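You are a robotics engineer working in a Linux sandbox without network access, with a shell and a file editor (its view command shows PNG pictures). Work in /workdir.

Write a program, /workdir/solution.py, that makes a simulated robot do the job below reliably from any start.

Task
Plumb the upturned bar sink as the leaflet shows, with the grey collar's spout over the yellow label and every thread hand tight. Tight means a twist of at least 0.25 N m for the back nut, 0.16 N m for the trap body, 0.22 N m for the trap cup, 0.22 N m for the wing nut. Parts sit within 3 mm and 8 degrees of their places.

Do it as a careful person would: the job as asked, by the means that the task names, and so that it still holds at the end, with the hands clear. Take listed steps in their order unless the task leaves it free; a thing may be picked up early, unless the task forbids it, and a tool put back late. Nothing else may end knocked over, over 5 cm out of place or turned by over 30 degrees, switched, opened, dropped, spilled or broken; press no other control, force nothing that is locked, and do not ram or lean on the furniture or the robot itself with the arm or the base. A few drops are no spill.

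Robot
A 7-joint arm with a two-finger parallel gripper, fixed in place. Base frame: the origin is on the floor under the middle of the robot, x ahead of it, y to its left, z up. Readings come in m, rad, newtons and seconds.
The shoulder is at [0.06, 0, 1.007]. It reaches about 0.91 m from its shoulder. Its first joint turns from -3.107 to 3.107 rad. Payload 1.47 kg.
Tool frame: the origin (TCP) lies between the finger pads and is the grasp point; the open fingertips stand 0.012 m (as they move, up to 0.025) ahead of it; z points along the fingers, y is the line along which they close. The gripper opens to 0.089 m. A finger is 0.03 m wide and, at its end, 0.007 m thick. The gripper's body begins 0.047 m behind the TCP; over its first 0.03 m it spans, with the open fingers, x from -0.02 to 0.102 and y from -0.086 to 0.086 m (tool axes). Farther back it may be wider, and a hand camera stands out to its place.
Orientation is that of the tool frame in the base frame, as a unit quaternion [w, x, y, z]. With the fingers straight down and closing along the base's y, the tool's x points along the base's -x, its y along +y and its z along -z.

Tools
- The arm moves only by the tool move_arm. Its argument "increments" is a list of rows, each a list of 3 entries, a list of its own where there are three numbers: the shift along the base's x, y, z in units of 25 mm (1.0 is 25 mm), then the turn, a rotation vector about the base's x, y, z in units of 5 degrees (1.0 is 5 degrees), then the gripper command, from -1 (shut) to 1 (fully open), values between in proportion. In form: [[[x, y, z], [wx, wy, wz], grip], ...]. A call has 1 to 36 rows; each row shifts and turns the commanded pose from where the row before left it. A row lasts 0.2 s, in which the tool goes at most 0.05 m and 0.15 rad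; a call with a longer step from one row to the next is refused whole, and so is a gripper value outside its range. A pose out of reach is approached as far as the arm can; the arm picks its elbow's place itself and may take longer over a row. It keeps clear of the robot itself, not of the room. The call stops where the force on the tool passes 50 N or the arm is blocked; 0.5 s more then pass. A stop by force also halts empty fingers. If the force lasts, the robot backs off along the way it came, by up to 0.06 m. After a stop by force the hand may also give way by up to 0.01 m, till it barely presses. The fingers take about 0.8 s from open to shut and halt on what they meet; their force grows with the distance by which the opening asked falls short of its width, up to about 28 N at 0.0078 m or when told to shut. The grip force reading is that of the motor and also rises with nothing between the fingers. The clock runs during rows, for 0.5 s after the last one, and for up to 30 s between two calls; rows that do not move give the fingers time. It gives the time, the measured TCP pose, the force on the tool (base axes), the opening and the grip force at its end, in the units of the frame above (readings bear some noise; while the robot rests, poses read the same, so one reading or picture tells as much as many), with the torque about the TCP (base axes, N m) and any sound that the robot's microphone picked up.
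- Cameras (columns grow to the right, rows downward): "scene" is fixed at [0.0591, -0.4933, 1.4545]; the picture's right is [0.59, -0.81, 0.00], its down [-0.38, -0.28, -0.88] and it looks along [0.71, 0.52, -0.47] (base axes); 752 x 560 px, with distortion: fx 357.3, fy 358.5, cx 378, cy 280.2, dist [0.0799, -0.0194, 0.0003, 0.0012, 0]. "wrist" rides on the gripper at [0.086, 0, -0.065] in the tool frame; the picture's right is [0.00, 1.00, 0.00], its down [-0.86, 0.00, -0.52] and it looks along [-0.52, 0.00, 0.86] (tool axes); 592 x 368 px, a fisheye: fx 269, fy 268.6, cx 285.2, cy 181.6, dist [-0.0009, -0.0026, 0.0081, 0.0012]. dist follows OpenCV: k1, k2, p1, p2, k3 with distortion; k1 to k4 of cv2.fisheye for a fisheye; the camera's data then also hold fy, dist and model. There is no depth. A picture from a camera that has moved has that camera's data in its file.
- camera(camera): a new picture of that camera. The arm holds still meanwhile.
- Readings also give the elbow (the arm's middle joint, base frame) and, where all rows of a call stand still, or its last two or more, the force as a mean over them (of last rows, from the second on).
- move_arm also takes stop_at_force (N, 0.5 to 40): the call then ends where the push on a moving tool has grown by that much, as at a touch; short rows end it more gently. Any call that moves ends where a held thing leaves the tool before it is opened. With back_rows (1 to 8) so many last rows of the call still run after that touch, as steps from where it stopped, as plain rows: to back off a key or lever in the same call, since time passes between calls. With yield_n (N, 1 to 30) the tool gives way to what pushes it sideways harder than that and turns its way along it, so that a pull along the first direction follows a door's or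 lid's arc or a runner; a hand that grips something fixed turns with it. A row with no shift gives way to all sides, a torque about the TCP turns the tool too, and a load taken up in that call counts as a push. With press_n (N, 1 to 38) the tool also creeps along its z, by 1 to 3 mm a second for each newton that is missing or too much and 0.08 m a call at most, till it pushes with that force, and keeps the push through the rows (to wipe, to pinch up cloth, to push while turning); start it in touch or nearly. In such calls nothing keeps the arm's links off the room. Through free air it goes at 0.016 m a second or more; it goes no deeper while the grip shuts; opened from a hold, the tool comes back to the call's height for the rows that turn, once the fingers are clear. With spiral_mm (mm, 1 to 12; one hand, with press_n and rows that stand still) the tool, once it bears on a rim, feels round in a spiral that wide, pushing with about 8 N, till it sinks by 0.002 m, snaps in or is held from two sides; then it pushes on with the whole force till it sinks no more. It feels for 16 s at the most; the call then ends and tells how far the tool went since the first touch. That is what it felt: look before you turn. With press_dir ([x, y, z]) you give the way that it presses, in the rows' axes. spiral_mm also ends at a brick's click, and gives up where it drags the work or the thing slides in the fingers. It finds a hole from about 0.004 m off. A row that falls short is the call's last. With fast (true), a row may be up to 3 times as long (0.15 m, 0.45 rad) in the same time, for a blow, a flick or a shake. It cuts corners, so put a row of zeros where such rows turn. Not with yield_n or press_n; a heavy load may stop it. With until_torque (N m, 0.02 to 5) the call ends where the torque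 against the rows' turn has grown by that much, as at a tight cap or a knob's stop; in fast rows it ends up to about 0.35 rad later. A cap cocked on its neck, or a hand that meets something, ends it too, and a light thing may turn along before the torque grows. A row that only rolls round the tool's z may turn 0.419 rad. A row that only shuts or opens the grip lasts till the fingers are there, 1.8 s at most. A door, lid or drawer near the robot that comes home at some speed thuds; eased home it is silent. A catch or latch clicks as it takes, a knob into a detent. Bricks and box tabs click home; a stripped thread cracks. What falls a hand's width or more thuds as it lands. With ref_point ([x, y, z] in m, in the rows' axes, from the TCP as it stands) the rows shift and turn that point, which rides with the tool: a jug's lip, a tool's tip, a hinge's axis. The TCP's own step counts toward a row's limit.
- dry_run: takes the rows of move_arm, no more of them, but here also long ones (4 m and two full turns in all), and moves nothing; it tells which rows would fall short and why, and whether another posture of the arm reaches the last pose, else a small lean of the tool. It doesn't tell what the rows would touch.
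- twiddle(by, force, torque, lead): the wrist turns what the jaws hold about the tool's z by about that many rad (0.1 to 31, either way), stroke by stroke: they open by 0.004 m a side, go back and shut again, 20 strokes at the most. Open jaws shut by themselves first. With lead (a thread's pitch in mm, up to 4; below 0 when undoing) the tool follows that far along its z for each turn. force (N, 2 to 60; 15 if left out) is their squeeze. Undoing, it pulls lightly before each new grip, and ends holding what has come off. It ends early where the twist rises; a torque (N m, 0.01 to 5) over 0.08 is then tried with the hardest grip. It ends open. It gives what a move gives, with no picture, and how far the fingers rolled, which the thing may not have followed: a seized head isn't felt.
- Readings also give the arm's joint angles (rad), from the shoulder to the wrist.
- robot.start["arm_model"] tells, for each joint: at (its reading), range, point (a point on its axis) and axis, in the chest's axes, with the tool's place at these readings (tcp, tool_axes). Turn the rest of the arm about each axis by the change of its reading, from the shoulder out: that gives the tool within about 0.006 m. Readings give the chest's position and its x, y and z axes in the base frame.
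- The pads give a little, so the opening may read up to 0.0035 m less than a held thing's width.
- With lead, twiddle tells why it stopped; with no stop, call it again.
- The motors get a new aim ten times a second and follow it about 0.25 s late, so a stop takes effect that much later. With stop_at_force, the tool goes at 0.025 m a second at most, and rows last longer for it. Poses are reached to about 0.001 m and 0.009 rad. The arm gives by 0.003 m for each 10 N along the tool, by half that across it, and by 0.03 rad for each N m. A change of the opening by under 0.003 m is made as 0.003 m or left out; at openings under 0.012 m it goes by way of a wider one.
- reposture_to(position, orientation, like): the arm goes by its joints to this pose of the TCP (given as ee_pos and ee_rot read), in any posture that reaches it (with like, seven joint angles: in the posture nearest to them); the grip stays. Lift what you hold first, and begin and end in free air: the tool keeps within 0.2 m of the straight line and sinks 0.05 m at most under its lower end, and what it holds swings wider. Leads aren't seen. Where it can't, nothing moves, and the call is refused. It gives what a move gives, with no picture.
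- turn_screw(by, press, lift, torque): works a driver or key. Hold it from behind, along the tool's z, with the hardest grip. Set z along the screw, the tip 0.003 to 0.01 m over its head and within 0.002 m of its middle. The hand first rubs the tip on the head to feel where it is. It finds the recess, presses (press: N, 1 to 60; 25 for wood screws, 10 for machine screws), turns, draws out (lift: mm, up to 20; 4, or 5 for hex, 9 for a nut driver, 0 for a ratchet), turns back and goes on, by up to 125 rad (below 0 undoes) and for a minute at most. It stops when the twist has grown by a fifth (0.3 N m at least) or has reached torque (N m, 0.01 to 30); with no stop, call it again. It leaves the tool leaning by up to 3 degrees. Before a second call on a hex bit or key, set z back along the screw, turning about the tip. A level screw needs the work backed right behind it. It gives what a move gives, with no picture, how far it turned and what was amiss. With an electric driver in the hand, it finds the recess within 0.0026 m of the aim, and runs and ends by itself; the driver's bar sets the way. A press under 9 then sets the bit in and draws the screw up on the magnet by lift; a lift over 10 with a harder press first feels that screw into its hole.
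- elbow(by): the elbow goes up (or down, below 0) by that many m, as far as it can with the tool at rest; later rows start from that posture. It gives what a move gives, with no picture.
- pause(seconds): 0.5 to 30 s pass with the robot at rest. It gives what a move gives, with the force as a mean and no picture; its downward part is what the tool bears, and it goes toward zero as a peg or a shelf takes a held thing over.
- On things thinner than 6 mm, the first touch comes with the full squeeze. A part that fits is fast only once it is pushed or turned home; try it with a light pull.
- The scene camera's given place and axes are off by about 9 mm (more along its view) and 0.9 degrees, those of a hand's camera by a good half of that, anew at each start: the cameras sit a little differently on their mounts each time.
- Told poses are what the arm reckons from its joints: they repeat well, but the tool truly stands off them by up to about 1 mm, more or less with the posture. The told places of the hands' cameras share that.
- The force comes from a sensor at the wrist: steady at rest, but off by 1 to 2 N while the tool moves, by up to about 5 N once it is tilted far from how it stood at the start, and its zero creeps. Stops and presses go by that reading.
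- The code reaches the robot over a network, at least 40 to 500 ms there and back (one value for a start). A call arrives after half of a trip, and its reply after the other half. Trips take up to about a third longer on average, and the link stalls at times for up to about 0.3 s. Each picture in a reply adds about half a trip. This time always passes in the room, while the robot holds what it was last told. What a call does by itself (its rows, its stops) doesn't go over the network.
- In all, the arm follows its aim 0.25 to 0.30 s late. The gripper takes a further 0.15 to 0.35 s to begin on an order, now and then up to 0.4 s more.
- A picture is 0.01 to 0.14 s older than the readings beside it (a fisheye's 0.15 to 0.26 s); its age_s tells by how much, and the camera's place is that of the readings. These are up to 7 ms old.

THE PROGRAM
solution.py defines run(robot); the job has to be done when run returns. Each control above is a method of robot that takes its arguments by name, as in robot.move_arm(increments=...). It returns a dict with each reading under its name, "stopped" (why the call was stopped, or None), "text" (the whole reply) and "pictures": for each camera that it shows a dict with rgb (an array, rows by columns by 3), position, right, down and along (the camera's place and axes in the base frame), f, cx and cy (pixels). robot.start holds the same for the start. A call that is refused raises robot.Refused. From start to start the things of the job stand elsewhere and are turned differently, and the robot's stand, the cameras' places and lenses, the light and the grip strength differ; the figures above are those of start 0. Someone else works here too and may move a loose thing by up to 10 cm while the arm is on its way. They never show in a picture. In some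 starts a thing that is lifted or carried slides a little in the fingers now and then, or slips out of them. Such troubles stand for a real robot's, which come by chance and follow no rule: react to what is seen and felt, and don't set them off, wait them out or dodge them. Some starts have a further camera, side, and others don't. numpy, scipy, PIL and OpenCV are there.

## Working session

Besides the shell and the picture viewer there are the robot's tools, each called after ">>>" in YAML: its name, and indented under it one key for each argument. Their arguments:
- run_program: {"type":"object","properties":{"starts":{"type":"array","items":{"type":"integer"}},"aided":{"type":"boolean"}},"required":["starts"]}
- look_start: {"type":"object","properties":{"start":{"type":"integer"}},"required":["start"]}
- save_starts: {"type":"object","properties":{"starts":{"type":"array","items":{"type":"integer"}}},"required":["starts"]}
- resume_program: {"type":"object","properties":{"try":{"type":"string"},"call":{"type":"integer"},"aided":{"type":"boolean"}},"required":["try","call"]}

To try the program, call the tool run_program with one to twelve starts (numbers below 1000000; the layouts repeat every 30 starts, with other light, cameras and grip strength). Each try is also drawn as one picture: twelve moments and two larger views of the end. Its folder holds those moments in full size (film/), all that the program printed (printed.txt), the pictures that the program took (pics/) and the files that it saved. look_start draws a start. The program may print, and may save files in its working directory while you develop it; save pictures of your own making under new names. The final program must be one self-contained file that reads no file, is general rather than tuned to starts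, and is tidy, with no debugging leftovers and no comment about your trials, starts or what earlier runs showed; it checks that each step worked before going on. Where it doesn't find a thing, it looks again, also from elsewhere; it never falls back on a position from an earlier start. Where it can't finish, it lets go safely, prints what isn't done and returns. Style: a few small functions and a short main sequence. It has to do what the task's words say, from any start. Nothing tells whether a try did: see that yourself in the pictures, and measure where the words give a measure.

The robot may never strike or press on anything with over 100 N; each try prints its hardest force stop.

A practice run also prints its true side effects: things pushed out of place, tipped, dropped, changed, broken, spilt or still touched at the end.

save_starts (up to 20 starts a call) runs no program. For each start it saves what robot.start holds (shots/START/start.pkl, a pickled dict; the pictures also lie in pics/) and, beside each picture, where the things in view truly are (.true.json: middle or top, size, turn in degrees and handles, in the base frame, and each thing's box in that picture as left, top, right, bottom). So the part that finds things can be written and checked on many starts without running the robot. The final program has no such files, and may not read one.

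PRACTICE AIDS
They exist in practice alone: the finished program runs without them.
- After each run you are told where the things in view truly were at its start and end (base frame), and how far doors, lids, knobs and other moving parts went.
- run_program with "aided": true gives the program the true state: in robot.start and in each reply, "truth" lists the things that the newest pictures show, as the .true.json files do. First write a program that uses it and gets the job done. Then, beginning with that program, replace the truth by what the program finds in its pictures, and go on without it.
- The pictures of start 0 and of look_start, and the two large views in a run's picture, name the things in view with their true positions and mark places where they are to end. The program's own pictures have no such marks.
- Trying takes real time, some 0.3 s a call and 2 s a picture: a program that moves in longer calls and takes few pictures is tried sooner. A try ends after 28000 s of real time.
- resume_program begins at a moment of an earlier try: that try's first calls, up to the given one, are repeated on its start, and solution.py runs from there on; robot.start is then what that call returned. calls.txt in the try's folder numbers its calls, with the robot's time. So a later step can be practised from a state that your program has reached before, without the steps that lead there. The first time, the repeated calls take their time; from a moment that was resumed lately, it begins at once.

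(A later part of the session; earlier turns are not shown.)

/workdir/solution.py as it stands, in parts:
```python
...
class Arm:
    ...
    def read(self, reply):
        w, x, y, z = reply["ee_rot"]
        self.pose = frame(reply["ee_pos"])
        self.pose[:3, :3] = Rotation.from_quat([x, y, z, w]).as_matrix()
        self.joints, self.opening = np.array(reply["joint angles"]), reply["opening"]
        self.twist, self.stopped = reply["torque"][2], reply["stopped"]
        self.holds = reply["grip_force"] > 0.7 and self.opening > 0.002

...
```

```bash
cd /workdir; cat src/3_* src/4_*
```

```text
# ---------------------------------------------------------------- the arm

WRIST_LIMIT = 2.9       # of the last joint, either way
SQUEEZE = 0.011         # the fingers are told to shut by this much less than a part's width
CROSSING = 0.56         # the wrist keeps within this radius while the arm swings round


def tip(width):
    """How far the fingertips stand ahead of the TCP at an opening."""
    return np.sqrt(0.055 ** 2 - (width / 2 - 0.009) ** 2) - 0.0297


def hand_balls(width, tool):
    """Balls that cover the fingers, the gripper and the camera at a tool pose, each as its middle and radius."""
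    finger = [(x, width / 2 + y, z, radius) for x in (-0.011, 0, 0.011) for y, z, radius in (
        (0.004, tip(width) - 0.004, 0.004), (0.006, tip(width) - 0.018, 0.007), (0.013, -0.02, 0.012), (0.029, -0.04, 0.013))]
    body = [(0, 0.035, -0.075, 0.03), (0, 0, -0.13, 0.045), (0.045, 0, -0.1, 0.025), (0.086, 0, -0.085, 0.027)]
    balls = np.vstack([np.array(finger + body) * (1, side, 1, 1) for side in (1, -1)])
    return np.c_[carry(tool, balls[:, :3]), balls[:, 3]]


class Arm:
    """The robot, with the pose that it was last told (aim) and the one that it reads (pose)."""

    def __init__(self, robot):
        self.robot, start = robot, robot.start
        model, chest = start["arm_model"], frame(start["chest position"])
        chest[:3, :3] = np.transpose(start["chest axes"])
        self.zero, self.limits = np.array(model["at"]), np.array(model["range"]).T
        self.pivots, self.axes = carry(chest, model["point"]), unit(np.array(model["axis"]) @ chest[:3, :3].T)
        self.tool = frame(carry(chest, model["tcp"]))
        self.tool[:3, :3] = chest[:3, :3] @ np.transpose(model["tool_axes"])
        self.width = start["opening"]
        self.read(start)
        self.aim = self.pose

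    def read(self, reply):
        w, x, y, z = reply["ee_rot"]
        self.pose = frame(reply["ee_pos"])
        self.pose[:3, :3] = Rotation.from_quat([x, y, z, w]).as_matrix()
        self.joints, self.opening = np.array(reply["joint angles"]), reply["opening"]
        self.twist, self.stopped = reply["torque"][2], reply["stopped"]
        self.holds = reply["grip_force"] > 0.7 and self.opening > 0.002

    def chain(self, joints):
        """The tool's pose, and each joint's pivot and axis."""
        pose, pivots, axes = np.eye(4), [], []
        turns = Rotation.from_rotvec(self.axes * (joints - self.zero)[:, None]).as_matrix()
        for turn, pivot, axis in zip(turns, self.pivots, self.axes):
            pivots.append(carry(pose, pivot))
            axes.append(pose[:3, :3] @ axis)
            pose = pose @ np.vstack([np.c_[turn, pivot - turn @ pivot], (0, 0, 0, 1)])
        return pose @ self.tool, np.array(pivots), np.array(axes)

    def bearing(self, pos):
        return np.arctan2(*(pos[:2] - self.pivots[0, :2])[::-1])

    def outwards(self, pose, by):
        return frame(by * unit(pose[:2, 3] - self.pivots[0, :2])) @ pose

    def posture(self, goal, joints=None):
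        """Joint angles for a pose, near to some others or else with the elbow up, or None."""
        if joints is None:
            bearing = self.bearing(goal[:3, 3])
            side = np.sign(np.sin(np.arctan2(goal[1, 2], goal[0, 2]) - bearing))
            joints = np.array([bearing, 0.3, 0, 1.5, 0, 1, wrap(bearing - heading(goal))] if goal[2, 2] < -0.3 else
                              [bearing - 0.5 * side, 0.6, 0, 2.1, 1.6 * side, 1.6, -2.8 * side])
        for _ in range(40):
            pose, pivots, axes = self.chain(joints)
            error = between(pose, goal) * (1, 1, 1, 0.3, 0.3, 0.3)
            if norm(error) < 0.0005:
                return joints
            rates = np.r_[np.cross(axes, pose[:3, 3] - pivots).T, 0.3 * axes.T] * (1, 1, 0, 1, 1, 1, 1)
            change = rates.T @ np.linalg.solve(rates @ rates.T + 1e-4 * np.eye(6), error)
            joints = np.clip(joints + change * min(1, 0.4 / abs(change).max()), *self.limits)
        return None

    def reaches(self, goal):
        """Whether a pose can be held with something to spare in the arm's length and in the wrist."""
        postures = (self.posture(self.outwards(goal, by)) for by in (0.008, 0))
        return all(joints is not None and abs(joints[6]) < WRIST_LIMIT + 0.05 and joints[5] > 0.15 for joints in postures)

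    def balls(self, goal, width, joints=None):
        """Balls that cover the hand and the forearm at a pose, with the arm in about some posture."""
        pose, pivots, axes = self.chain(self.posture(goal) if joints is None else joints)
        pivots += (goal - pose)[:3, 3]
        spans = (pivots[3:5], pivots[5] + np.outer((-0.05, 0.05), axes[5]), carry(goal, [(0, 0, -0.15), (0, 0, -0.27)]))
        links = np.vstack([np.linspace(*span, 6) for span in spans])
        return np.vstack([hand_balls(width, goal), np.c_[links, np.full(len(links), 0.045)]])

    def send(self, shift, turn, count, still=0, **options):
        """Shift and turn the aim in some equal rows, then stand still for some. Tells whether the call was stopped."""
        grip = float(np.clip(self.width / 0.0444 - 1, -1, 1))
        row = [(np.divide(shift, count) / 0.025).tolist(), (np.degrees(turn) / count / 5).tolist(), grip]
        self.read(self.robot.move_arm(increments=[row] * count + [[[0, 0, 0], [0, 0, 0], grip]] * still, **options))
        if self.stopped or "press_n" in options:
            self.aim = self.pose
        else:
            self.aim = frame(self.aim[:3, 3]) @ nudge(np.r_[shift, turn]) @ frame(-self.aim[:3, 3]) @ self.aim
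        return bool(self.stopped)

    def go(self, goal, width=None, step=0.04, still=0, **options):
        """Move straight to a pose. Tells whether the call was stopped."""
        self.width = self.width if width is None else width
        shift, turn = np.split(between(self.aim, goal), 2)
        count = int(np.clip(np.ceil(max(norm(shift) / step, norm(turn) / 0.13)), 1, 36 - still))
        return self.send(shift, turn, count, still, **options)

    def move(self, goal, width=None, **options):
        """Move straight through free air, and once more if the hand ends a little off."""
        for _ in range(2):
            stopped = self.go(goal, width, **options)
            miss = norm((goal - self.pose)[:3, 3])
            if miss < 0.0016 and not stopped:
                return
            self.aim = self.pose
            if stopped or miss > 0.012:
                raise Trouble(f"the hand did not get through ({self.stopped})")

    def feel(self, goal, force=4.0, step=0.003):
        """Move slowly until the pose or a touch. Tells whether it touched."""
        return self.go(goal, step=step, stop_at_force=force)

    def grip(self, width):
        self.go(self.aim, width, still=2)

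    def clamp(self, width, tolerance=0.005):
        """Shut the fingers on a thing. Tells whether something of that width is between them."""
        self.grip(max(width - SQUEEZE, 0))
        return self.holds and abs(self.opening - width) < tolerance

    def roll(self, angle, rate=0.4, lead=0.0, **options):
        """Turn the upright hand clockwise as seen from above, by rate in each row, sinking by lead for each rad."""
        self.send((0, 0, -lead * angle), (0, 0, -angle), int(np.clip(np.ceil(abs(angle) / rate), 1, 36)), **options)

    def settle(self, goal, point):
        """Creep until a point that rides with the tool stands where it does at the goal."""
        for _ in range(4):
            error = carry(goal, point) - carry(self.pose, point)
            if norm(error[:2]) < 0.0004:
                break
            self.send(0.6 * error, (0, 0, 0), 1, still=1)
        self.aim = goal

    def way_up(self, pose, height):
        """Poses that lead from a pose up to a height, drawing in as far as the arm's length asks."""
        way = [pose]
        while way[-1][2, 3] < height - 0.001:
            near_limit = self.posture(self.outwards(way[-1], 0.1)) is None
            above = raised(way[-1], min(height - way[-1][2, 3], 0.07 if near_limit else 1))
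            way.append(next((p for p in (self.outwards(above, -by) for by in np.arange(0, 0.12, 0.01))
                             if self.posture(self.outwards(p, 0.008)) is not None), above))
        wrist = norm(carry(way[-1], (0, 0, -0.2))[:2] - self.pivots[0, :2])
        return way[1:] + [self.outwards(way[-1], CROSSING - wrist)] * int(wrist > CROSSING + 0.005)

    def swing(self, goal, joints, splits=2):
        """Go to a pose by the joints, in two halves if the robot finds no way at once."""
        x, y, z, w = Rotation.from_matrix(goal[:3, :3]).as_quat()
        try:
            self.read(self.robot.reposture_to(position=goal[:3, 3].tolist(), orientation=[w, x, y, z], like=joints.tolist()))
        except self.robot.Refused:
            if not splits:
                raise Trouble("the arm finds no way there") from None
            middle = (self.joints + joints) / 2
            half_way = self.chain(middle)[0]
            self.swing(raised(half_way, (goal - half_way)[2, 3]), middle, splits - 1)
            self.swing(goal, joints, splits - 1)
        self.aim = self.pose if self.stopped else goal
        if self.stopped:
            raise Trouble(f"a move was stopped ({self.stopped})")

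    def travel(self, goal, height, width=None):
        """Rise to a height, swing over and come down to a pose, ready to stop at a touch."""
        for pose in self.way_up(self.aim, height):
            self.move(pose)
        first, *rest = [goal, *self.way_up(goal, height)][::-1]
        joints = self.posture(first)
        if joints is None:
            raise Trouble("a pose is out of reach")
        self.swing(first, joints)
        for pose in rest or [goal]:
            self.move(pose, width, stop_at_force=8)

# ---------------------------------------------------------------- what lies where

SURVEY_HEIGHT = 1.04
SURVEY = [(0.45, 0, -0.45), (0.45, 0, 0.25), (0.45, 0, 0.9),            # radius, tilt, bearing
          (0.62, 0.54, 0.95), (0.62, 0.54, 0.48), (0.62, 0.54, 0), (0.62, 0.54, -0.5)]
CALIBRATION = [(0, -0.05, 0, 1.0), (-2, 0, 0.06, 1.0), (-2, 0, 0, 0.95),  # turn, ahead, aside, height
               (0, 0, 0, 0.95), (2, 0, 0, 0.95), (2, 0, -0.06, 1.0)]
AREA = (0.6, 0.1), 0.69
RAMP = 1.5          # rise over run of a carried part's way


class Bench:
    """The things on the table, as the wrist camera last showed them."""

    def __init__(self, arm):
        self.arm, self.mount = arm, np.zeros(6)
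        self.poses, self.loose = {}, list(FORMS)
        self.in_vain, self.missed = [], []      # places without the part of this step; places and yaws of failed grips
        self.stack = [(BOWL.boxes, TABLE + BOWL.height), (disc(0.021), ON_TAIL["rim"])]
        self.top, self.turned = ON_TAIL["rim"], 0.0
        self.views = self.white_point = self.bare = self.held = None

    def cruise(self, hang=0.025):
        """A height of the TCP at which something that hangs from it passes over everything."""
        return self.top + hang + 0.05

    def post(self, step, z):
        return carry(self.poses[SINK], (step.post, 0, z - TABLE))

    def form(self, part):
        """The form in which a part lies there, or None."""
        return next((form for form in FORMS[part] if form in self.poses), None)

    def look(self):
        return View(self.arm.robot.camera(camera="wrist")["pictures"]["wrist"], self.mount)

    def look_round(self, offset=0.0):
        self.views = []
        for radius, tilt, bearing in SURVEY:
            pos = carry(frame(self.arm.pivots[0, :2], bearing + offset), (radius, 0, max(SURVEY_HEIGHT, self.cruise())))
            self.arm.travel(hand(pos, bearing + offset, tilt), pos[2])
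            self.views.append(self.look())
        self.white_point, points = table_tone(self.views), grid(*AREA, 0.01, TABLE)
        bare = cv2.erode(likeness(self.views, self.white_point, "table", points), np.ones((11, 11), np.uint8)) > 0.5
        self.bare = points[bare]

    def calibrate(self):
        """Learn how the camera sits on its mount from pictures of the sink."""
        sink, views = self.poses[SINK], []
        for turn, ahead, aside, z in CALIBRATION:
            yaw = self.arm.bearing(sink[:3, 3]) + turn
            self.arm.travel(hand(carry(frame(sink[:2, 3], yaw), (ahead, -aside, z)), yaw), z)
            views.append(self.look())
        marks = np.vstack([TAIL_EDGE, LABEL_EDGE])
        seen = np.concatenate([trace(view, marks, sink, 0.03)[0][:2, 3] for view in views])
        terms = np.vstack([np.c_[np.eye(2), -view.pose[:2, :2]] for view in views])
        sink[:2, 3], self.mount[:2] = np.split(np.linalg.lstsq(terms, seen, rcond=None)[0], 2)
        sink, share = refine(views, marks, sink, PLAN + YAW + MOUNT, (0.006, 0.004, 0.002))
        if share < 0.65:
            self.mount[:] = 0
            raise Trouble("the sink's edges do not fit the pictures")
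        self.poses[SINK] = refine(views, SINK.outline, sink, PLAN + YAW + MOUNT, (0.004, 0.002, 0.0012))[0]
        note("calibrated", SINK, self.poses[SINK], share=share)

    def search(self, shape, weight, ground=TABLE, area=AREA, cell=0.003, also=None):
        """The best place for a shape in the last look round: its score and pose."""
        points, yaws = grid(*area, cell, ground + shape.origin), shape.yaws(0.05 if cell > 0.004 else 0.1)
        return best_match(sum(matches(self.views, self.white_point, s, points, yaws) for s in (shape, also) if s) * weight(points), points, yaws)

    def gap(self, shape, points):
        return outside(shape.boxes, carry(inv(self.poses[shape]), points))

    def find_sink(self):
        score, pose = self.search(SINK, lambda p: 1, cell=0.006, also=LABEL)
        if score < 0.3:
            raise Trouble("the sink is not in sight")
        self.poses[SINK] = refine(self.views, SINK.outline, pose, PLAN + YAW, (0.008, 0.004, 0.002))[0]

    def find_furniture(self):
        """The leaflet, turned so that it leans away along its y, and the seal rest."""
        leaflet = self.search(LEAFLET, lambda p: (self.gap(SINK, p) > 0.01) & (p[..., 0] > 0.6), cell=0.006)[1]
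        self.poses[LEAFLET] = leaflet @ frame((), np.pi * (leaflet[0, 1] < 0))
        earlier, self.poses[REST] = self.poses.get(REST), self.search(REST, lambda p: 1)[1]
        if earlier is not None:
            self.turn_rest(heading(earlier))

    def turn_rest(self, rails):
        rest = self.poses[REST]
        self.poses[REST] = rest @ frame((), np.round((rails - heading(rest)) / (np.pi / 2)) * np.pi / 2)

    def grounds(self, form, lost):
        """Where a form may lie, each as a height, an area and a weight for the places in it."""
        def off(boxes, points):
            return outside(boxes, carry(inv(self.poses[SINK]), points))

        yield TABLE, AREA, lambda p: (self.gap(REST, p) > 0) & (self.gap(SINK, p) > 0.008 * (not lost))
        if lost or form.height < 0.006:
            yield RAILS, (self.poses[REST][:2, 3], 0.18), lambda p: self.gap(REST, p) < 0
        if lost:
            area, stud = (self.poses[SINK][:2, 3], 0.3), [(STUD, 0, 0, 0, 0.028)]
            yield FLANGE, area, lambda p: 0.7 * (self.gap(SINK, p) < 0) * (off(BOWL.boxes, p) > 0.01) * (off(stud, p) > 0)
            marks = disc(0.04) + LABEL.boxes * (form.colour == "brass")
            yield TABLE + BOWL.height, area, lambda p: 0.7 * (off(BOWL.boxes, p) < -0.015) * (off(marks, p) > 0.005)

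    def inland(self, points):
        """How far places lie from the edge of the table."""
        sides = ConvexHull(self.bare[:, :2]).equations
        return 0.05 - (points[..., :2] @ sides[:, :2].T + sides[:, 2]).max(-1)

    def free(self, points):
        """Whether places lie over the table, within reach, before the leaflet and away from the parts found so far."""
        behind = carry(inv(self.poses[LEAFLET]), points)
        hidden = (abs(behind[..., 0]) < 0.22) & (behind[..., 1] > 0)
        taken = np.any([self.gap(shape, points) < 0.008 for shape in self.poses if shape not in (SINK, REST)], axis=0)
        return (self.inland(points) > -0.008) & ~hidden & ~taken & (norm(points[..., :2] - self.arm.pivots[0, :2], axis=-1) < 0.9)

    def find(self, forms, trust, lost=False):
        """Note the likeliest form and place of a part, if there is one."""
        options = [(*self.search(form, lambda p: self.free(p) * trust(p) * weight(p), ground, area), form)
                   for form in forms for ground, area, weight in self.grounds(form, lost)]
        score, pose, form = max(options, key=lambda option: option[0])
        note("survey", form, pose, score=score, form=forms.index(form))
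        if score > 0.15 * trust(pose[:3, 3]):
            self.poses[form] = pose

    def find_parts(self, lost):
        """Find the loose parts but a lost one. Those that had a place come first and are rather looked for there."""
        known = {part: (form, self.poses.pop(form)[:3, 3]) for part in self.loose if (form := self.form(part))}
        for part in sorted(self.loose, key=lambda part: part not in known):
            form, place = known.get(part, (FORMS[part][0], 0))
            if part is not lost:
                self.find([form], lambda p: 1 + 0.7 * (norm((p - place)[..., :2], axis=-1) < 0.012))

    def find_lost(self, part):
        """Look for a part in every form and also on top of things, but less where it has been looked for in vain."""
        self.poses.pop(self.form(part), None)
        self.find(FORMS[part], lambda p: 0.6 ** sum(norm((p - place)[..., :2], axis=-1) < 0.03 for place in self.in_vain), True)
        return self.form(part)

    def survey(self, offset, lost):
        self.look_round(offset)
        self.find_sink()
        if not self.mount.any():
            self.calibrate()
        first = REST not in self.poses
        self.find_furniture()
        self.find_parts(lost)
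        if first and all(part in self.poses for part in GASKETS):
            between = self.poses[GASKETS[0]] - self.poses[GASKETS[1]]
            self.turn_rest(np.arctan2(between[1, 3], between[0, 3]))

    def locate(self, part):
        """Look closely at a part under the hand: in which form and where does it lie?"""
        view, thought = self.look(), self.form(part)
        pose = self.poses.pop(thought)
        options = [(*recognise(view, self.white_point, form, pose[:2, 3], pose[2, 3] - thought.origin), form) for form in FORMS[part]]
        score, share, pose, form = max(options, key=lambda o: o[0] * o[1] ** 3 * (1.2 if o[3] is thought else 1))
        note("locate", form, pose, score=score, share=share, slant=np.degrees(slant_of(pose)), form=FORMS[part].index(form), all=[o[:2] for o in options])
        if share < 0.35 or score * share < 0.06:
            raise Trouble("it is not where it was seen")
        self.poses[form] = pose

    def track_sink(self, view, mouth):
        """Follow the sink's small shifts by the mouth that the next part goes on."""
        sink = trace(view, mouth, self.poses[SINK], 0.008)[0]
        sink = refine([view], np.vstack([mouth, LABEL_EDGE]), sink, PLAN + YAW, (0.003, 0.002))[0]
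        sink, share = refine([view], mouth, sink, PLAN + YAW, (0.001, 0.001))
        note("track", SINK, sink, share=share)
        if share < 0.25:
            raise Trouble("the sink is not where it was seen")
        self.poses[SINK] = sink

    def obstacles(self, but):
        """Upright prisms, each as a pose, a plan and the height of its top."""
        prisms = [(self.poses[SINK], boxes, top) for boxes, top in self.stack if SINK not in but]
        prisms += [(self.poses[REST], REST_RAILS, RAILS)] * (REST not in but)
        prisms += [(self.poses[LEAFLET], [(0, 0.016 * k, 0.21, 0.012, 0)], TABLE + 0.023 * (k + 1)) for k in range(12)
                   if LEAFLET not in but]
        return prisms + [(pose, shape.boxes, pose[2, 3] + shape.height) for shape, pose in self.poses.items() if shape not in but]

    def clearance(self, balls, but=(), ground=TABLE):
        """The least gap between some balls and the things that stand higher than a ground; the table counts for all
        but the fingers."""
        over_table = (balls[:, 2] - balls[:, 3] - TABLE)[balls[:, 3] > 0.02]
        gaps = [prism_gap(balls, pose, boxes, top) for pose, boxes, top in self.obstacles(but) if top > ground + 0.002]
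        return min(over_table.min(initial=1), *gaps)

    def headroom(self, balls):
        """How far some balls have to rise to pass over the things near them, with a ramp before each."""
        tops = [TABLE]
        for pose, boxes, top in self.obstacles([LEAFLET]):
            side = outside(boxes, carry(inv(pose), balls[:, :3])) - balls[:, 3]
            tops.append(top - RAMP * np.maximum(side - 0.035, 0))
        return max(np.max(top - balls[:, 2] + balls[:, 3]) for top in tops) + 0.022

    def open_places(self):
        """Bare places on the table that the upright hand reaches; first those that are near, roomy and off the edge."""
        radius = norm(self.bare[:, :2] - self.arm.pivots[0, :2], axis=-1)
        points = self.bare[(radius > 0.36) & (radius < 0.68) & (np.round(100 * self.bare[:, :2]) % 3 == 0).all(1)]
        room = np.min([outside(boxes, carry(inv(pose), points)) for pose, boxes, _ in self.obstacles(())], axis=0)
        worth = np.minimum(room, 0.1) + 0.4 * np.minimum(self.inland(points), 0.2) - 0.2 * norm(points - self.arm.pose[:3, 3], axis=1)
        return [points[i] for i in np.argsort(-worth) if room[i] > 0.055]


def prism_gap(balls, pose, boxes, top):
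    side, above = outside(boxes, carry(inv(pose), balls[:, :3])), balls[:, 2] - top
    return np.min(np.where((side > 0) & (above > 0), np.hypot(side, above), np.maximum(side, above)) - balls[:, 3])
```

```bash
cd /workdir; cat src/5_*
```

```text
# ---------------------------------------------------------------- picking up and setting down

TILTS = (0, 0.09, 0.17, 0.27, 0.38, 0.5, 0.6, 0.68, 0.76, 0.84)


@dataclass
class Hold:
    """A way to hold a part."""
    part: Part
    inside: np.ndarray          # the part's pose in the tool frame
    width: float                # of what is between the fingers
    opening: float              # with which they come and go
    final: bool                 # whether the part can go to its place like this
    cost: float

    @property
    def hang(self):
        """How far the fingers or the part reach from the TCP."""
        return max(0.025, norm(self.inside[:3, 3]))

    def corners(self, tool):
        """The corners of the part at a tool pose, as balls of no size."""
        points = [(x + ahead * (half_x + rounding), y + aside * (half_y + rounding), z) for x, y, half_x, half_y, rounding in self.part.boxes
                  for ahead, aside, z in product((-1, 1), (-1, 1), (-self.part.origin, self.part.height))]
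        return np.c_[carry(tool @ self.inside, points), np.zeros(len(points))]

    def tool(self, pos, yaw):
        """The tool pose that holds the part level at pos while the hand faces yaw."""
        tool = inv(self.inside)
        facing = tool[:2, 0] + tool[:2, 2]
        return frame(pos, yaw - np.arctan2(facing[1], facing[0])) @ tool


def alike(part, pose, yaw):
    """Of the poses in which a part looks the same, the one that is turned nearest to a yaw."""
    turn = yaw - heading(pose)
    return pose @ frame((), part.period * round(turn / part.period) if part.period else turn)


def pinch(point, ground, yaw, tilt, roll, width):
    """The tool pose that puts the fingertips at a point, or as near to it as the ground lets them."""
    edge = min(0.015, 0.0025 / max(np.sin(tilt), 0.01))
    lowest = ground + 0.001 + edge * abs(np.sin(tilt))
    return hand((*point[:2], max(point[2], lowest)), yaw, tilt, roll) @ frame((0.015 - edge, 0, -tip(width)))


def directions(bench, part, turn, sunk, on_rails):
    """Yaws of the hand that suit a part, each with how far it is off the best one."""
    pose, rails = bench.poses[part], heading(bench.poses[REST])
    if part.along:
        axis, skews = heading(pose) + turn, (0,) if part.becomes else (0, -0.4, 0.4, -0.8, 0.8)
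    elif sunk:
        axis, skews = rails, (0, -0.12, 0.12)
    else:
        yaws = bench.arm.bearing(pose[:3, 3]) + np.arange(-2.8, 2.9, 0.2)
        return [(yaw, 0) for yaw in yaws if not on_rails or abs(np.sin(yaw - rails)) > 0.55]
    return [(axis + flip + skew, abs(skew)) for flip, skew in product((0, np.pi), skews)]


def holds(bench, part, grip, spare):
    """The ways to take a part where it lies, each with its tool pose. If it lies askew, the hand leans with it and
    keeps away from its low side."""
    (grip_x, turn, width), lying = grip, bench.poses[part]
    level = frame(lying[:3, 3], heading(lying))
    ground, slant = level[2, 3] - part.origin, lying @ inv(level)
    on_rails = abs(ground - RAILS) < 0.001 and slant_of(lying) < 0.001
    sunk = on_rails and part is WASHER and not spare
    rolls = (0, -0.13, 0.13, -0.26, 0.26, -0.45, 0.45) if part.becomes and part.along else (0,)
    for (yaw, skew), tilt, roll, side in product(directions(bench, part, turn, sunk, on_rails), {part.tilt, *TILTS}, rolls, part.sides):
        pose = alike(part, level, yaw)
        across = frame((), yaw)[:3, 1]
        held = width / 2 - np.sqrt(part.bore ** 2 - 0.015 ** 2) if side else width
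        opening = 0.05 if skew > 0.2 else held + (0.01 if side else 0.012 if part is WING_NUT else 0.015)
        point = carry(pose, (grip_x, 0, part.tips)) + side * (width - held) / 2 * across
        lowest = ground - 0.008 * sunk + (held / 2 + 0.015) * abs(np.sin(roll))
        if lowest > point[2] + 0.007:
            continue
        tool = pinch(point, lowest, yaw, tilt, roll, held)
        final = (tilt <= 0.17 if part is WASHER else tilt == part.tilt) and skew < 0.2 and bool(side) == part.soft
        final = final and (not part.becomes or not spare and np.cos(yaw - heading(pose)) > 0)
        uphill = slant[2, :3] @ across
        cost = 2 * (not final) + abs(tilt) * (1 + 4 * part.soft) + skew + abs(roll) + 0.25 * abs(side)
        cost += 0.05 * abs(wrap(yaw - bench.arm.bearing(point))) + 8 * (-side * uphill if side else abs(uphill))
        cost += 0.2 * abs(np.sin(yaw - heading(pose))) * (part is COLLAR)
        cost += 0.5 * sum(norm(point - place) < 0.04 and np.cos(yaw - tried) > 0.8 for place, tried in bench.missed)
        yield Hold(part, inv(tool) @ pose, held, opening, final, cost), slant @ tool


def over_part(hold, tool):
    """The pose from which a part is looked at before it is taken."""
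    return raised(tool, hold.part.height - hold.part.tips + 0.045)


def spares_spout(hold):
    """Whether the fingers keep off the spout of a part that has one."""
    tips = np.vstack([hand_balls(width, inv(hold.inside)) for width in (hold.opening, hold.width)])
    has_spout = hold.part in (COLLAR, BODY) or len(hold.part.boxes) > 2
    return not has_spout or prism_gap(tips[tips[:, 3] < 0.005], np.eye(4), hold.part.boxes[-1:], 1) > 0.003


def choose_hold(bench, step, part):
    """The best hold that the arm reaches with room for the hand, and its tool pose."""
    arm, pose = bench.arm, bench.poses[part]
    ground = pose[2, 3] - part.origin
    but = (part, REST) if part.soft or slant_of(pose) > 0.001 else (part,)
    usual = (part.grip_x, 0, part.width)
    for margin, (spare, grip) in product((0.002, -0.006), enumerate([usual, *(part.spare_grips or [usual])])):
        rooms = [(bench.clearance(hand_balls(hold.opening, tool), but, ground), hold, tool)
                 for hold, tool in holds(bench, part, grip, spare) if spares_spout(hold)]
        for room, hold, tool in sorted(rooms, key=lambda option: option[1].cost - 50 * min(option[0], 0.012)):
            if (room > margin and arm.reaches(tool) and arm.reaches(over_part(hold, tool))
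                    and bench.clearance(arm.balls(tool, hold.opening), but, ground) > margin
                    and (part is not step.part or not hold.final or approach(bench, step, hold) is not None)):
                return hold, tool
    raise Trouble("the hand finds no room to take it")


def hover(bench, step):
    """Choose a hold and look at the part from just above it; choose anew if it lies otherwise than was thought."""
    for _ in range(4):
        hold, tool = choose_hold(bench, step, bench.form(step.part))
        bench.arm.travel(over_part(hold, tool), bench.cruise(), hold.opening)
        bench.locate(step.part)
        if hold.part in bench.poses:
            thought = tool @ hold.inside
            pose = bench.poses[hold.part] = alike(hold.part, bench.poses[hold.part], heading(thought))
            if norm(between(thought, pose) * (0, 0, 60, 2, 2, 1)) < 0.3:
                return hold, pose @ inv(hold.inside)
    raise Trouble("it cannot be made out")


def pick_up(bench, step):
    arm, (hold, tool) = bench.arm, hover(bench, step)
    part, pose = hold.part, bench.poses.pop(hold.part)
    bench.missed.append((pose[:3, 3], heading(tool)))
    above = raised(tool, part.height - part.tips + 0.012)
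    arm.move(above)
    arm.settle(above, hold.inside[:3, 3])
    thin = part.height < 0.006 and carry(inv(hold.inside), (0, 0, tip(hold.width)))[2] > 0
    if arm.feel(raised(tool, -0.003 * thin), 3) and arm.pose[2, 3] > tool[2, 3] + 0.002:
        raise Trouble("the fingers met something on the way down")
    if thin:
        arm.go(raised(arm.pose, 0.001))
    if not arm.clamp(hold.width):
        raise Trouble("the fingers did not close on it")
    across = hold.inside[1, 3]
    hold.inside = inv(arm.pose) @ pose
    hold.inside[1, 3] = across
    bench.held = hold
    bench.missed.pop()


def check_hold(bench, view):
    """See where the level part sits in the fingers, as it may have slid down."""
    hold, arm = bench.held, bench.arm
    if not arm.holds:
        raise Trouble("it slipped out of the fingers")
    taken = arm.pose @ hold.inside
    note("hold", hold.part, taken)
    fits = [trace(view, hold.part.outline, raised(taken, -slid), 0.004) for slid in np.arange(-0.002, 0.009, 0.002)]
    pose, share = min(fits, key=lambda fit: norm((fit[0] - taken)[:2, 3]) + 0.3 * abs(fit[0] - taken)[2, 3] - 0.008 * fit[1])
    note("plan", hold.part, pose, share=share, shift=1000 * (inv(arm.pose) @ pose - hold.inside)[:3, 3])
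    if share < 0.25:
        raise Trouble("it sits askew in the fingers")
    hold.inside = inv(arm.pose) @ pose


def let_go(bench):
    bench.arm.grip(bench.held.opening)
    bench.held = None


def low_way(bench, goal, bow):
    """Poses and postures that carry the held part to over a goal, no higher than the things near it ask and bowing in
    towards the robot by some way, or None if the arm cannot go like that."""
    arm, hold, way = bench.arm, bench.held, []

    def balls(pose, joints):
        return np.vstack([arm.balls(pose, hold.width, joints), hold.corners(pose)])

    shift, turns = (goal - arm.aim)[:3, 3] * (1, 1, 0), arm.posture(goal) - arm.joints
    for share in np.linspace(0, 1, int(max((norm(shift) + 2 * bow) / 0.08, (norm(turns[4:]) + abs(turns[0])) / 0.5)) + 2):
        joints = arm.joints + share * turns
        pose = arm.chain(joints)[0]
        pose[:3, 3] = arm.aim[:3, 3] + share * shift
        pose = arm.outwards(pose, -2 * bow * np.sqrt(share * (1 - share)))
        pose = raised(pose, max(bench.headroom(balls(pose, joints)), (goal - pose)[2, 3] - RAMP * (1 - share) * norm(shift)))
        way.append((pose, arm.posture(pose, joints)))
        if way[-1][1] is None:
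            return None
    passing = [joints for start, end in zip(way, way[1:]) for joints in np.linspace(start[1], end[1], 8)]
    return way if all(bench.clearance(balls(arm.chain(joints)[0], joints)) > 0.002 for joints in passing) else None


def bring(bench, *goals):
    """Take the hand to the last of some poses: low if it carries a part, else high and by way of them all."""
    arm, hold = bench.arm, bench.held
    way = hold and next(filter(None, (low_way(bench, goals[-1], bow) for bow in (0, 0.1, 0.2))), None)
    note("way", SINK, goals[-1], low=[round(p[2, 3], 3) for p, _ in (way or [])], j=arm.joints)
    if way:
        arm.go(way[0][0], step=0.025)
        for pose, joints in way[1:]:
            arm.swing(pose, joints)
        note("way", SINK, goals[-1], j=arm.joints - arm.posture(goals[-1]))
        arm.move(goals[-1], stop_at_force=8)
    else:
        for goal in goals:
            arm.travel(goal, bench.cruise(hold.hang if hold else 0.025))


def parking(bench, hold):
    """An open place with room for hand and wrist: the tool pose that sets the part there, and the upright one over it."""
    arm, best = bench.arm, (0.008, None)
    for place, turn in product(bench.open_places()[:100], (-1.05, 1.05, -1.57, 1.57)):
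        yaw = arm.bearing(place) + turn
        goal = hold.tool(place + (0, 0, hold.part.origin), yaw)
        room = bench.clearance(np.vstack([arm.balls(goal, hold.opening), hold.corners(goal)])) if arm.reaches(goal) else 0
        best = max(best, (room, (goal, hand((*place[:2], bench.cruise(hold.hang)), yaw))), key=lambda option: option[0])
        if room > 0.02:
            break
    if best[1] is None:
        raise Trouble("there is no open place for it")
    return best[1]


def set_aside(bench):
    """Stand the held part on an open place, where the upright hand can take it."""
    arm, hold = bench.arm, bench.held
    if hold.part.becomes and hold.final:
        hold.part, hold.inside, hold.final = hold.part.becomes, hold.inside @ hold.part.laid, False
    goal, upright = parking(bench, hold)
    bring(bench, upright, raised(goal, 0.045))
    arm.feel(raised(goal, -0.006), 3)
    if not arm.holds:
        raise Trouble("it slipped out of the fingers")
    pose = arm.pose @ hold.inside
    let_go(bench)
    bench.poses[hold.part] = frame((*pose[:2, 3], TABLE + hold.part.origin), heading(pose))
    arm.move(raised(arm.aim, 0.03), step=0.01)
    arm.travel(upright, upright[2, 3])


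def seek(bench, step):
    """Look closely at the likeliest places of a lost part. Tells whether it is at one of them."""
    for _ in range(4):
        if not bench.find_lost(step.part):
            break
        place = bench.poses[bench.form(step.part)][:3, 3]
        try:
            return bool(hover(bench, step))
        except Trouble:
            bench.in_vain.append(place)
    bench.poses.pop(bench.form(step.part), None)
    return False


def fetch(bench, step):
    """Take a step's part in a hold that fits its place, by way of open places if need be."""
    for _ in range(6):
        pick_up(bench, step)
        if bench.held.final and bench.held.part is step.part:
            return
        set_aside(bench)
    raise Trouble("no hold fits its place")
```

```bash
cd /workdir; cat src/6_*; cat dev/shim.py dev/drops.py dev/build.py
```

```text
# ---------------------------------------------------------------- fitting

ATTEMPTS = 8
FIRST_STROKE = 1.2      # turned under a light push, so that a thread catches
FORK = 0.013            # opening of the fingers astride the wing nut's wings
FORK_PLAY = 0.3
HOOK_SLANT = 0.18       # of a rubber ring that is hooked over its post
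PUSHES = [(0, 22), (1.57, 25), (0.8, 30), (-0.8, 38)]      # turn of the hand, force


def facings(bench, step):
    """Yaws in which the hand may work at a step's place, the best first."""
    sink = bench.poses[SINK]
    if step.part is WING_NUT:
        return heading(sink) + FIRST_STROKE / 2 + np.array([0, np.pi])
    if step.post:
        return heading(sink) + np.array([0, -0.1, 0.1, -0.2, 0.2, -0.3, 0.3, -0.45, 0.45])
    return bench.arm.bearing(sink[:3, 3]) + np.array([0, 0.6, -0.6, 1.2, -1.2, 1.8])


def roomiest(bench, step, tools, width, stroke=0.0):
    """Of some poses, the first that the arm reaches with room for the hand and for a stroke of the wrist, or None."""
    arm, but = bench.arm, () if step.post else (SINK,)
    tools = [tool for tool in tools if arm.reaches(tool) and arm.posture(tool)[6] + stroke < WRIST_LIMIT + 0.05]
    rooms = [min(bench.clearance(arm.balls(tool, width) + (0, 0, 0.005, 0), but), 0.006) for tool in tools]
    return tools[np.argmax(rooms)] if tools and max(rooms) > -0.002 else None


def approach(bench, step, hold):
    """The tool pose at which the held part comes to rest on its place, or None."""
    foot = bench.post(step, step.rests)
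    if step.yaw is None:
        tools = [hold.tool(foot, yaw) for yaw in facings(bench, step)]
    else:
        tools = [frame(foot, heading(bench.poses[SINK]) + step.yaw) @ inv(hold.inside)]
    return roomiest(bench, step, tools, hold.opening, FIRST_STROKE * bool(step.turn))


def sight_post(bench, step, tool, mouth):
    """Come to over a tool pose at a step's place and follow the sink by a mouth there. Gives the picture."""
    if step.post:
        bring(bench, raised(tool, bench.cruise(0) - tool[2, 3]))
        bench.track_sink(bench.look(), mouth)
        bench.arm.move(tool, stop_at_force=8)
    else:
        bring(bench, tool @ frame((-0.05, 0, 0)))
    view = bench.look()
    bench.track_sink(view, mouth)
    return view


def line_up(bench, step):
    """Carry the held part to just over its place. Gives the pose at which it will rest."""
    arm, hold = bench.arm, bench.held
    goal = approach(bench, step, hold)
    if goal is None:
        raise Trouble("the hand finds no room at its place")
    check_hold(bench, sight_post(bench, step, raised(goal, step.rim - step.rests + 0.045), step.mouth))
    if step.yaw is None:
        goal = hold.tool(bench.post(step, step.rests), heading(goal))
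    else:
        goal = frame(bench.post(step, step.rests), heading(bench.poses[SINK]) + step.yaw) @ inv(hold.inside)
    if step.part.soft:
        goal = hooked(goal, hold)
    arm.move(raised(goal, step.rim - step.rests + 0.025), step=0.015)
    above = raised(goal, step.rim - step.rests + 0.007 + 0.005 * step.part.soft)
    arm.move(above, step=0.01, stop_at_force=5)
    arm.settle(above, hold.inside[:3, 3])
    return goal


def lower(bench, step, goal):
    """Let a rigid part down over its post, feeling for the way if it catches."""
    arm, hold = bench.arm, bench.held

    def high():
        return (arm.pose @ hold.inside)[2, 3] > step.rests + 0.002

    arm.feel(goal, step=0.002)
    if high():
        arm.send((0, 0, 0), (0, 0, 0), 8, press_n=4)
    if high() and (arm.pose @ hold.inside)[2, 3] > step.rim - 0.004:
        arm.send((0, 0, 0), (0, 0, 0), 3, press_n=8, spiral_mm=3)
    if high():
        arm.feel(raised(arm.pose, goal[2, 3] - arm.pose[2, 3] - 0.003), 10, step=0.002)
    if high():
        raise Trouble("it does not go down over its place")
    felt = (arm.pose @ hold.inside)[:2, 3] - bench.post(step, 0)[:2]
    bench.poses[SINK] = frame(felt) @ bench.poses[SINK]


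def hooked(tool, hold):
    """The tool pose that slants a ring about its middle, its free side low and a little beyond the post."""
    side = np.sign(hold.inside[1, 3])
    middle = frame(hold.inside[:3, 3])
    return tool @ middle @ frame((0, 0.002 * side, 0), 0, 0, HOOK_SLANT * side) @ inv(middle)


def hook_on(bench, step, goal):
    """Lower a slanted rubber ring till the finger in it is on the rim, and draw its free side against the post."""
    arm, hold = bench.arm, bench.held
    back = unit((goal[:3, 3] - carry(goal, hold.inside[:3, 3] * (0, 1, 0))) * (1, 1, 0))
    arm.feel(raised(goal, -0.005), 3, step=0.002)
    note("hook", step.part, arm.pose @ hold.inside)
    if (arm.pose @ hold.inside)[2, 3] > step.rim + 0.002:
        raise Trouble("it does not go over its post")
    arm.go(frame(0.003 * back) @ raised(goal, (arm.pose - goal)[2, 3]), step=0.001)
    arm.feel(raised(arm.aim, -0.003), 3, step=0.002)
    note("hook", step.part, arm.pose @ hold.inside)


def put_on(bench, step):
    """Bring a step's part onto its post, start its thread if it has one, and let go."""
    arm = bench.arm
    fetch(bench, step)
    goal = line_up(bench, step)
    (hook_on if step.part.soft else lower)(bench, step, goal)
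    if step.turn:
        foot = carry(arm.pose, bench.held.inside[:3, 3]) - arm.pose[:3, 3]
        arm.roll(FIRST_STROKE, 0.12, press_n=4, until_torque=0.15, ref_point=foot.tolist())
    bench.turned = FIRST_STROKE
    let_go(bench)


def foot_height(bench, step):
    """How far down its thread a part has come."""
    return step.rests + (step.seat - step.rests) * min(bench.turned / step.turn, 1) if step.turn else step.seat


def look_again(bench, step):
    """Follow the sink with the part on its post. Gives the picture."""
    arm, part, foot = bench.arm, step.part, foot_height(bench, step)
    top = max(step.rim + 0.005, foot + part.height)
    tool = roomiest(bench, step, [hand(bench.post(step, top + 0.065), yaw) for yaw in facings(bench, step)], arm.width)
    if tool is None:
        raise Trouble("the hand finds no room at its place")
    mouth = step.mouth if part.crown is None else placed(part.crown, frame((0, 0, foot - TABLE)))
    return sight_post(bench, step, tool, mouth)


def aim_spout(bench, step):
    """Look where the collar's spout points, and turn the collar till it is over the label."""
    arm, part, yaw = bench.arm, step.part, heading(bench.poses[SINK]) + step.yaw
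    grip = hand(bench.post(step, step.seat + part.tips + tip(part.width)), yaw)
    for _ in range(4):
        arm.travel(raised(grip, 0.08), bench.cruise(), part.width + 0.015)
        pose, share = trace(bench.look(), part.outline, frame(bench.post(step, step.seat), yaw), 0.003, np.arange(-0.5, 0.5, 0.03))
        off = wrap(heading(pose) - yaw)
        note("spout", part, pose, share=share, off=np.degrees(off))
        if arm.feel(grip @ frame((), -off)) or not arm.clamp(part.width) or share < 0.25:
            raise Trouble("it is not on its seat")
        arm.roll(off, 0.05)
        arm.grip(part.width + 0.015)
        if abs(off) < 0.05:
            return
    raise Trouble("its spout does not come over the label")


def push_home(bench, step):
    """Push a part down with the fingertips until it is felt on its seat, harder and from other sides if it sticks."""
    arm, part, facing = bench.arm, step.part, heading(bench.arm.aim)
    top = step.seat + part.height
    for turn, force in PUSHES:
        sides = [hand(bench.post(step, top + tip(step.push)), facing + turn * part.soft - flip) for flip in (0, np.pi)]
        goal = roomiest(bench, step, sorted(sides, key=lambda side: abs(wrap(heading(side) - facing))), step.push)
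        if goal is None:
            continue
        clear = raised(goal, max(step.rim - top, 0) + 0.015)
        arm.roll(arm.posture(goal)[6] - arm.joints[6])
        arm.move(clear, step.push, still=2)
        arm.settle(clear, (0, 0, 0))
        arm.feel(raised(goal, -0.0004 * force - 0.002), force)
        over = arm.pose[2, 3] - tip(arm.opening) - top
        note("push", part, arm.pose, over=1000 * over)
        if arm.go(clear, step.push + 0.012, step=0.015):
            arm.move(clear, step=0.015)
        if abs(over) < 0.0022:
            return
        if over < 0:
            raise Trouble("it is not on its post")
    raise Trouble("it does not go down to its seat")


def stroke(arm, step, free_run, zero):
    """Turn on to the wrist's limit: briskly for a free run, then slowly, and in small steps once the twist rises.
    Tells whether the thread is tight."""
    lead, small_steps = (step.rests - step.seat) / step.turn, 0
    if free_run > 0.2:
        arm.roll(min(free_run, WRIST_LIMIT - arm.joints[6]), 0.25, lead, until_torque=0.15)
    for _ in range(60):
        if arm.twist - zero >= step.twist:
            return True
        room = WRIST_LIMIT - arm.joints[6]
        if room < 0.05:
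            break
        small_steps = 6 if arm.stopped or arm.twist - zero > 0.09 else small_steps - 1
        if small_steps > 0:
            arm.roll(0.03, still=2)
        else:
            arm.roll(min(room, 2.3), 0.065, lead, until_torque=0.08)
    return False


def grip_again(bench, step, foot):
    """Turn the open hand back and grip a round part anew. Gives the twist that the open hand reads."""
    arm, part = bench.arm, step.part
    arm.grip(part.width + 0.013)
    arm.roll(-WRIST_LIMIT - arm.joints[6])
    goal = hand(bench.post(step, foot + part.tips + tip(part.width)), heading(arm.aim))
    arm.move(raised(goal, max((arm.aim - goal)[2, 3], 0)))
    arm.move(goal, stop_at_force=6)
    arm.settle(goal, (0, 0, 0))
    zero = arm.twist
    if not arm.clamp(part.width):
        raise Trouble("it is not on its place")
    return zero


def fork_again(bench, step, foot, wings):
    """Lift the fingers off the wing nut, turn back and set them astride its wings, which lie about along the yaw wings."""
    arm, low = bench.arm, bench.post(step, foot + 0.0125 + tip(FORK))
    arm.move(raised(arm.aim, max(low[2] + 0.013 - arm.aim[2, 3], 0)))
    start = (arm.joints[6] + wrap(heading(arm.pose) - wings) + WRIST_LIMIT) % np.pi - WRIST_LIMIT
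    arm.roll(start - arm.joints[6])
    for yaw in heading(arm.aim) - np.array([0, 0.3, 0.6, -0.3, -0.6]):
        arm.move(raised(hand(low, yaw), 0.013), FORK, still=2, stop_at_force=8)
        zero = arm.twist
        if not arm.feel(hand(low, yaw)) or arm.pose[2, 3] < low[2] + 0.002:
            return zero
    raise Trouble("the fingers do not go astride its wings")


def tighten(bench, step, view):
    """Screw a part down stroke by stroke until the wrist feels the twist asked."""
    arm, part, play = bench.arm, step.part, FORK_PLAY * (step.part is WING_NUT)
    if play:
        seen, share = trace(view, part.outline, frame(bench.post(step, foot_height(bench, step))), 0.003, part.yaws(0.1))
        note("wings", part, seen, share=share)
        wings = heading(seen)
    limit, tight = max(bench.turned, step.turn) + 10, False
    while not tight and bench.turned < limit:
        foot = foot_height(bench, step)
        zero = fork_again(bench, step, foot, wings) if play else grip_again(bench, step, foot)
        start = arm.joints[6]
        tight = stroke(arm, step, step.turn - bench.turned - 2, zero)
        bench.turned += arm.joints[6] - start - play
        wings = heading(arm.pose) + play
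        note("stroke", step.part, arm.pose, turned=bench.turned, twist=arm.twist - zero)
    if play:
        arm.roll(-play)
    else:
        arm.grip(part.width + 0.013)
    if not tight or bench.turned < 0.75 * step.turn:
        raise Trouble("its thread does not run to a tight seat")


def finish(bench, step):
    """Bring a part that is on its post to its seat."""
    bench.top = max(bench.top, step.rests + step.part.height)
    view = look_again(bench, step)
    if step.part is COLLAR:
        aim_spout(bench, step)
    if step.push:
        push_home(bench, step)
    if step.turn:
        tighten(bench, step, view)


def free_hand(bench):
    arm = bench.arm
    arm.aim = arm.pose
    if bench.held and arm.holds:
        set_aside(bench)
    elif arm.holds:
        arm.grip(arm.opening + 0.012)
    bench.held = None


def fit(bench, step):
    """Do a step. After any trouble, look at the whole table again. A part that was let go on its post is twice taken
    to be there, and so is one that lies nowhere else."""
    bench.turned, bench.in_vain, bench.missed, on_post = 0.0, [], [], 0
    for attempt in range(ATTEMPTS):
        try:
            if attempt or not bench.form(step.part):
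                free_hand(bench)
                bench.survey((0, 0.12, -0.12)[attempt % 3], step.part if attempt and not bench.form(step.part) else None)
            if not on_post and (bench.form(step.part) or seek(bench, step)):
                put_on(bench, step)
                on_post = 2
            finish(bench, step)
        except (Trouble, bench.arm.robot.Refused) as trouble:
            print(f"{step.part.name}: {trouble}")
            on_post = max(on_post - 1, 0)
        else:
            bench.loose.remove(step.part)
            bench.stack.append(([(step.post, 0, 0, 0, step.part.radius)], step.seat + step.part.height))
            note("fitted", step.part, None)
            return True
    return False


def withdraw(bench):
    """Put down whatever is still held, and lift the hand clear."""
    arm = bench.arm
    try:
        free_hand(bench)
    except (Trouble, arm.robot.Refused):
        arm.feel(raised(arm.pose, TABLE - arm.pose[2, 3]), 3, step=0.02)
        arm.grip(arm.opening + 0.012)
    for pose in arm.way_up(arm.pose, bench.cruise(0.06)):
        arm.go(pose)


def run(robot):
    bench, to_do = Bench(Arm(robot)), list(STEPS)
    while to_do and fit(bench, to_do[0]):
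        to_do.pop(0)
    withdraw(bench)
    print(f"Not done: {', '.join(step.part.name for step in to_do)}" if to_do else "All parts are fitted.")
import time as _time, traceback as _tb
_T={'meta':[], 'last':{}, 'n':0, 'things':[]}
_log=open('log.txt','w')
def _w(*a):
    print(*a,file=_log); _log.flush()
def _truth(shape,pose):
    c=[t for t in _T['things'] if t['name'] in shape.name or shape.name in t['name']]
    if not c: return None
    t=min(c,key=lambda t:norm(np.array(t['centre'])-pose[:3,3]) if pose is not None else -t['centre'][2])
    return t
def _origin(t):
    c=np.array(t['centre'],float); y=np.radians(t['yaw']); u=np.array([np.cos(y),np.sin(y),0]); v=np.array([-u[1],u[0],0])
    if t['name']=='bar sink': return c-0.035*u-(0,0,0.078),y
    if t['name']=='overflow collar': return c+0.014*u-(0,0,0.009),y+np.pi
    if t['name']=='trap body': return (c-0.016*u-0.008*v,y+np.pi/2) if t['tilt']>45 else (c-0.016*v-(0,0,0.037),y+np.pi)
    return c-(0,0,t['size'][2]/2),y
def _form(k): return next((f.index(k) for f in FORMS.values() if k in f),0)
def note(tag,shape,pose,**k):
    s=f"## {tag} {shape.name} "+' '.join(f'{a}={np.round(b,2).tolist()}' for a,b in k.items())
    if tag=='fitted':
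        _R.camera(camera='wrist') if _T['aided'] else None
        s+=' '+' | '.join(f"{t['name']} {t['centre']} {t['yaw']} {t['tilt']}" for t in _T['things'] if t['name'] in shape.name or t['name']=='bar sink')
        s+=f" t={_T.get('time')} n={_T['n']}"
    elif tag not in('stroke','push'):
        t=_truth(shape,pose); s+=f" at {np.round(pose[:3,3],4)} yaw {np.degrees(heading(pose)):.1f}"
        if t:
            o,y=_origin(t); s+=f" ERR {np.round(1000*(pose[:3,3]-o),1)} {np.degrees(wrap(heading(pose)-y)):.1f} tilt {t['tilt']}"
    _w(s)
class _Spy:
    def __init__(s,r): s.r=r; s.start=r.start; s.Refused=r.Refused
    def __getattr__(s,name):
        def call(**k):
            who='>'.join(f.name for f in _tb.extract_stack()[:-1] if f.name in globals() and f.name not in('run','_run','fit','put_on','fetch','finish','_pick') or f.name in('travel','settle','survey','feel','grip','roll'))
            try: r=getattr(s.r,name)(**k)
            except s.Refused as e: _w('REFUSED',who,name,e); raise
            _T['n']+=1; _T['last']=r
            if name=='camera':
                _T['things']=r.get('truth',[]); _w(_T['n'],who,'camera')
                b=_T.get('bench'); h=b and b.held
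                _T['meta'].append(dict(n=_T['n'],who=who,truth=_T['things'],mount=b and b.mount.copy(),pose=b and b.arm.pose.copy(),opening=b and b.arm.opening,white=b and b.white_point,
                    held=h and (h.part.name,_form(h.part),h.inside.copy()),poses=b and {(k.name,_form(k)):v.copy() for k,v in b.poses.items()}))
                import pickle; pickle.dump(_T['meta'],open('meta.pkl','wb'))
                return r
            _T['time']=r['time']
            w,x,y,z=r['ee_rot']; R=Rotation.from_quat([x,y,z,w]).as_matrix()
            extra=[l for l in r['text'].split('\n') if l.split(':')[0] not in ('time','ee_pos','ee_rot','wrist_force','torque','opening','grip_force','joint angles','elbow','chest position','chest axes','mean force','stopped','joints allow a turn about the tool\'s z of') and l!=r['stopped']]
            _w(_T['n'],f"{r['time']}",who,name[:3],*[a for a in k if a in('press_n','spiral_mm')],r['ee_pos'],f"y{np.arctan2(R[1,0],R[0,0]):.2f} t{np.degrees(np.arccos(np.clip(-R[2,2],-1,1))):.0f} j{r['joint angles'][6]:.2f} F{r['wrist_force']} T{r['torque'][2]} o{r['opening']} g{r['grip_force']}",('STOP '+r['stopped'][:110]) if r['stopped'] else '',*extra)
            return r
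        return call
_run=run
_init=Bench.__init__
def _i(s,arm): _init(s,arm); _T['bench']=s
Bench.__init__=_i
_pick=pick_up
def pick_up(bench,step):
    _pick(bench,step)
    if _T['aided']: _R.camera(camera='wrist'); note('took',bench.held.part,bench.arm.pose@bench.held.inside)
def print(*a,**k):
    import builtins
    builtins.print(*a,**k)
    if 'file' not in k: _w('@@',*a)
def run(robot):
    global _R
    _R=_Spy(robot); _T['aided']='truth' in robot.start
    _run(_R)

_pick2=pick_up; _dropped=set(); _rng=np.random.default_rng()
_ODDS={'blue washer':.6,'clamp disc':.2,'wing nut':.7,'lower black gasket':.5,'upper black gasket':.3,'overflow collar':.2,'back nut':.2,'trap body':.5,'red seal':.5,'dip tube':.7,'trap cup':.7}
def pick_up(bench,step):
    _pick2(bench,step); name=step.part.name
    if name not in _dropped:
        _dropped.add(name)
        if _rng.random()<_ODDS[name]:
            arm=bench.arm; h=_rng.uniform(0.03,0.1); d=_rng.uniform(-0.015,0.015,2)
            arm.go(raised(arm.aim,0.02)); arm.go(frame(d)@raised(arm.aim,h-0.02)); w=arm.width; arm.grip(bench.held.opening+0.004); arm.go(raised(arm.aim,0.03)); arm.grip(w)
            raise Trouble(f'INJECTED DROP {h:.2f}')
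import glob,sys
s=''.join(open(f).read() for f in sorted(glob.glob('/workdir/src/[0-9]_*.py')))
open('/workdir/dev/sol.py','w').write(s)
if len(sys.argv)>1:
    for f in sys.argv[2:]: s+='\n\n'+open(f).read()
    open('/workdir/solution.py','w').write(s)
```

```bash
cd /workdir; python3 dev/build.py; cd dev; (timeout 550 python3 t19.py 0 3 7 > /tmp/t19a.txt 2>&1 &) ; timeout 550 python3 t19.py 11 18 27 > /tmp/t19b.txt 2>&1; sleep 5; cat /tmp/t19a.txt /tmp/t19b.txt | cut -c1-260 | tail -40
```

```text
0 was:3,17 dis:6,18 nut:7,18 gas:6,19 col:5,20 gas:5,19 nut*:4,4 nut:3,20 bod*:3,10 bod*:5,8 bod:9,20 sea:5,24 tub:3,26 cup:4,29 6
3 was:6,17 dis:4,18 nut:6,18 gas:4,19 col*:5,9 col:6,20 gas:4,19 nut:2,20 bod*:6,9 bod:6,20 sea:4,24 tub:4,26 cup:5,29 5
7 was:4,17 dis:5,18 nut:4,18 gas:4,19 col*:4,5 col:9,20 gas:3,19 nut:5,20 bod*:11,9 bod:6,20 sea:4,24 tub:3,26 cup:6,29 5
11 was:7,17 dis:5,18 nut:9,18 gas:4,19 col:4,20 gas:3,19 nut*:7,12 nut:5,20 bod*:8,11 bod:5,20 sea:4,24 tub:4,26 cup:5,29 5
18 was:7,17 dis:5,18 nut*:1,5 nut:7,18 gas:4,19 col*:5,5 col:6,20 gas:3,19 nut*:7,9!room2 nut:5,20 bod*:9,11 bod:5,20 sea:4,24 tub*:4,5 tub:5,26 cup:7,29 8
27 dis:5,18 nut:6,18 gas:4,19 col*:HIGH col:7,20 gas:3,19 nut*:5,5 nut:5,20 bod*:13,8 bod:6,20 sea:4,24 tub:3,26 cup:4,29 7
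```

```bash
cd /workdir; python3 dev/build.py x dev/shim.py; python3 -c "import ast;ast.parse(open('solution.py').read())"; grep -c INJECTED solution.py
```

```text
0
```

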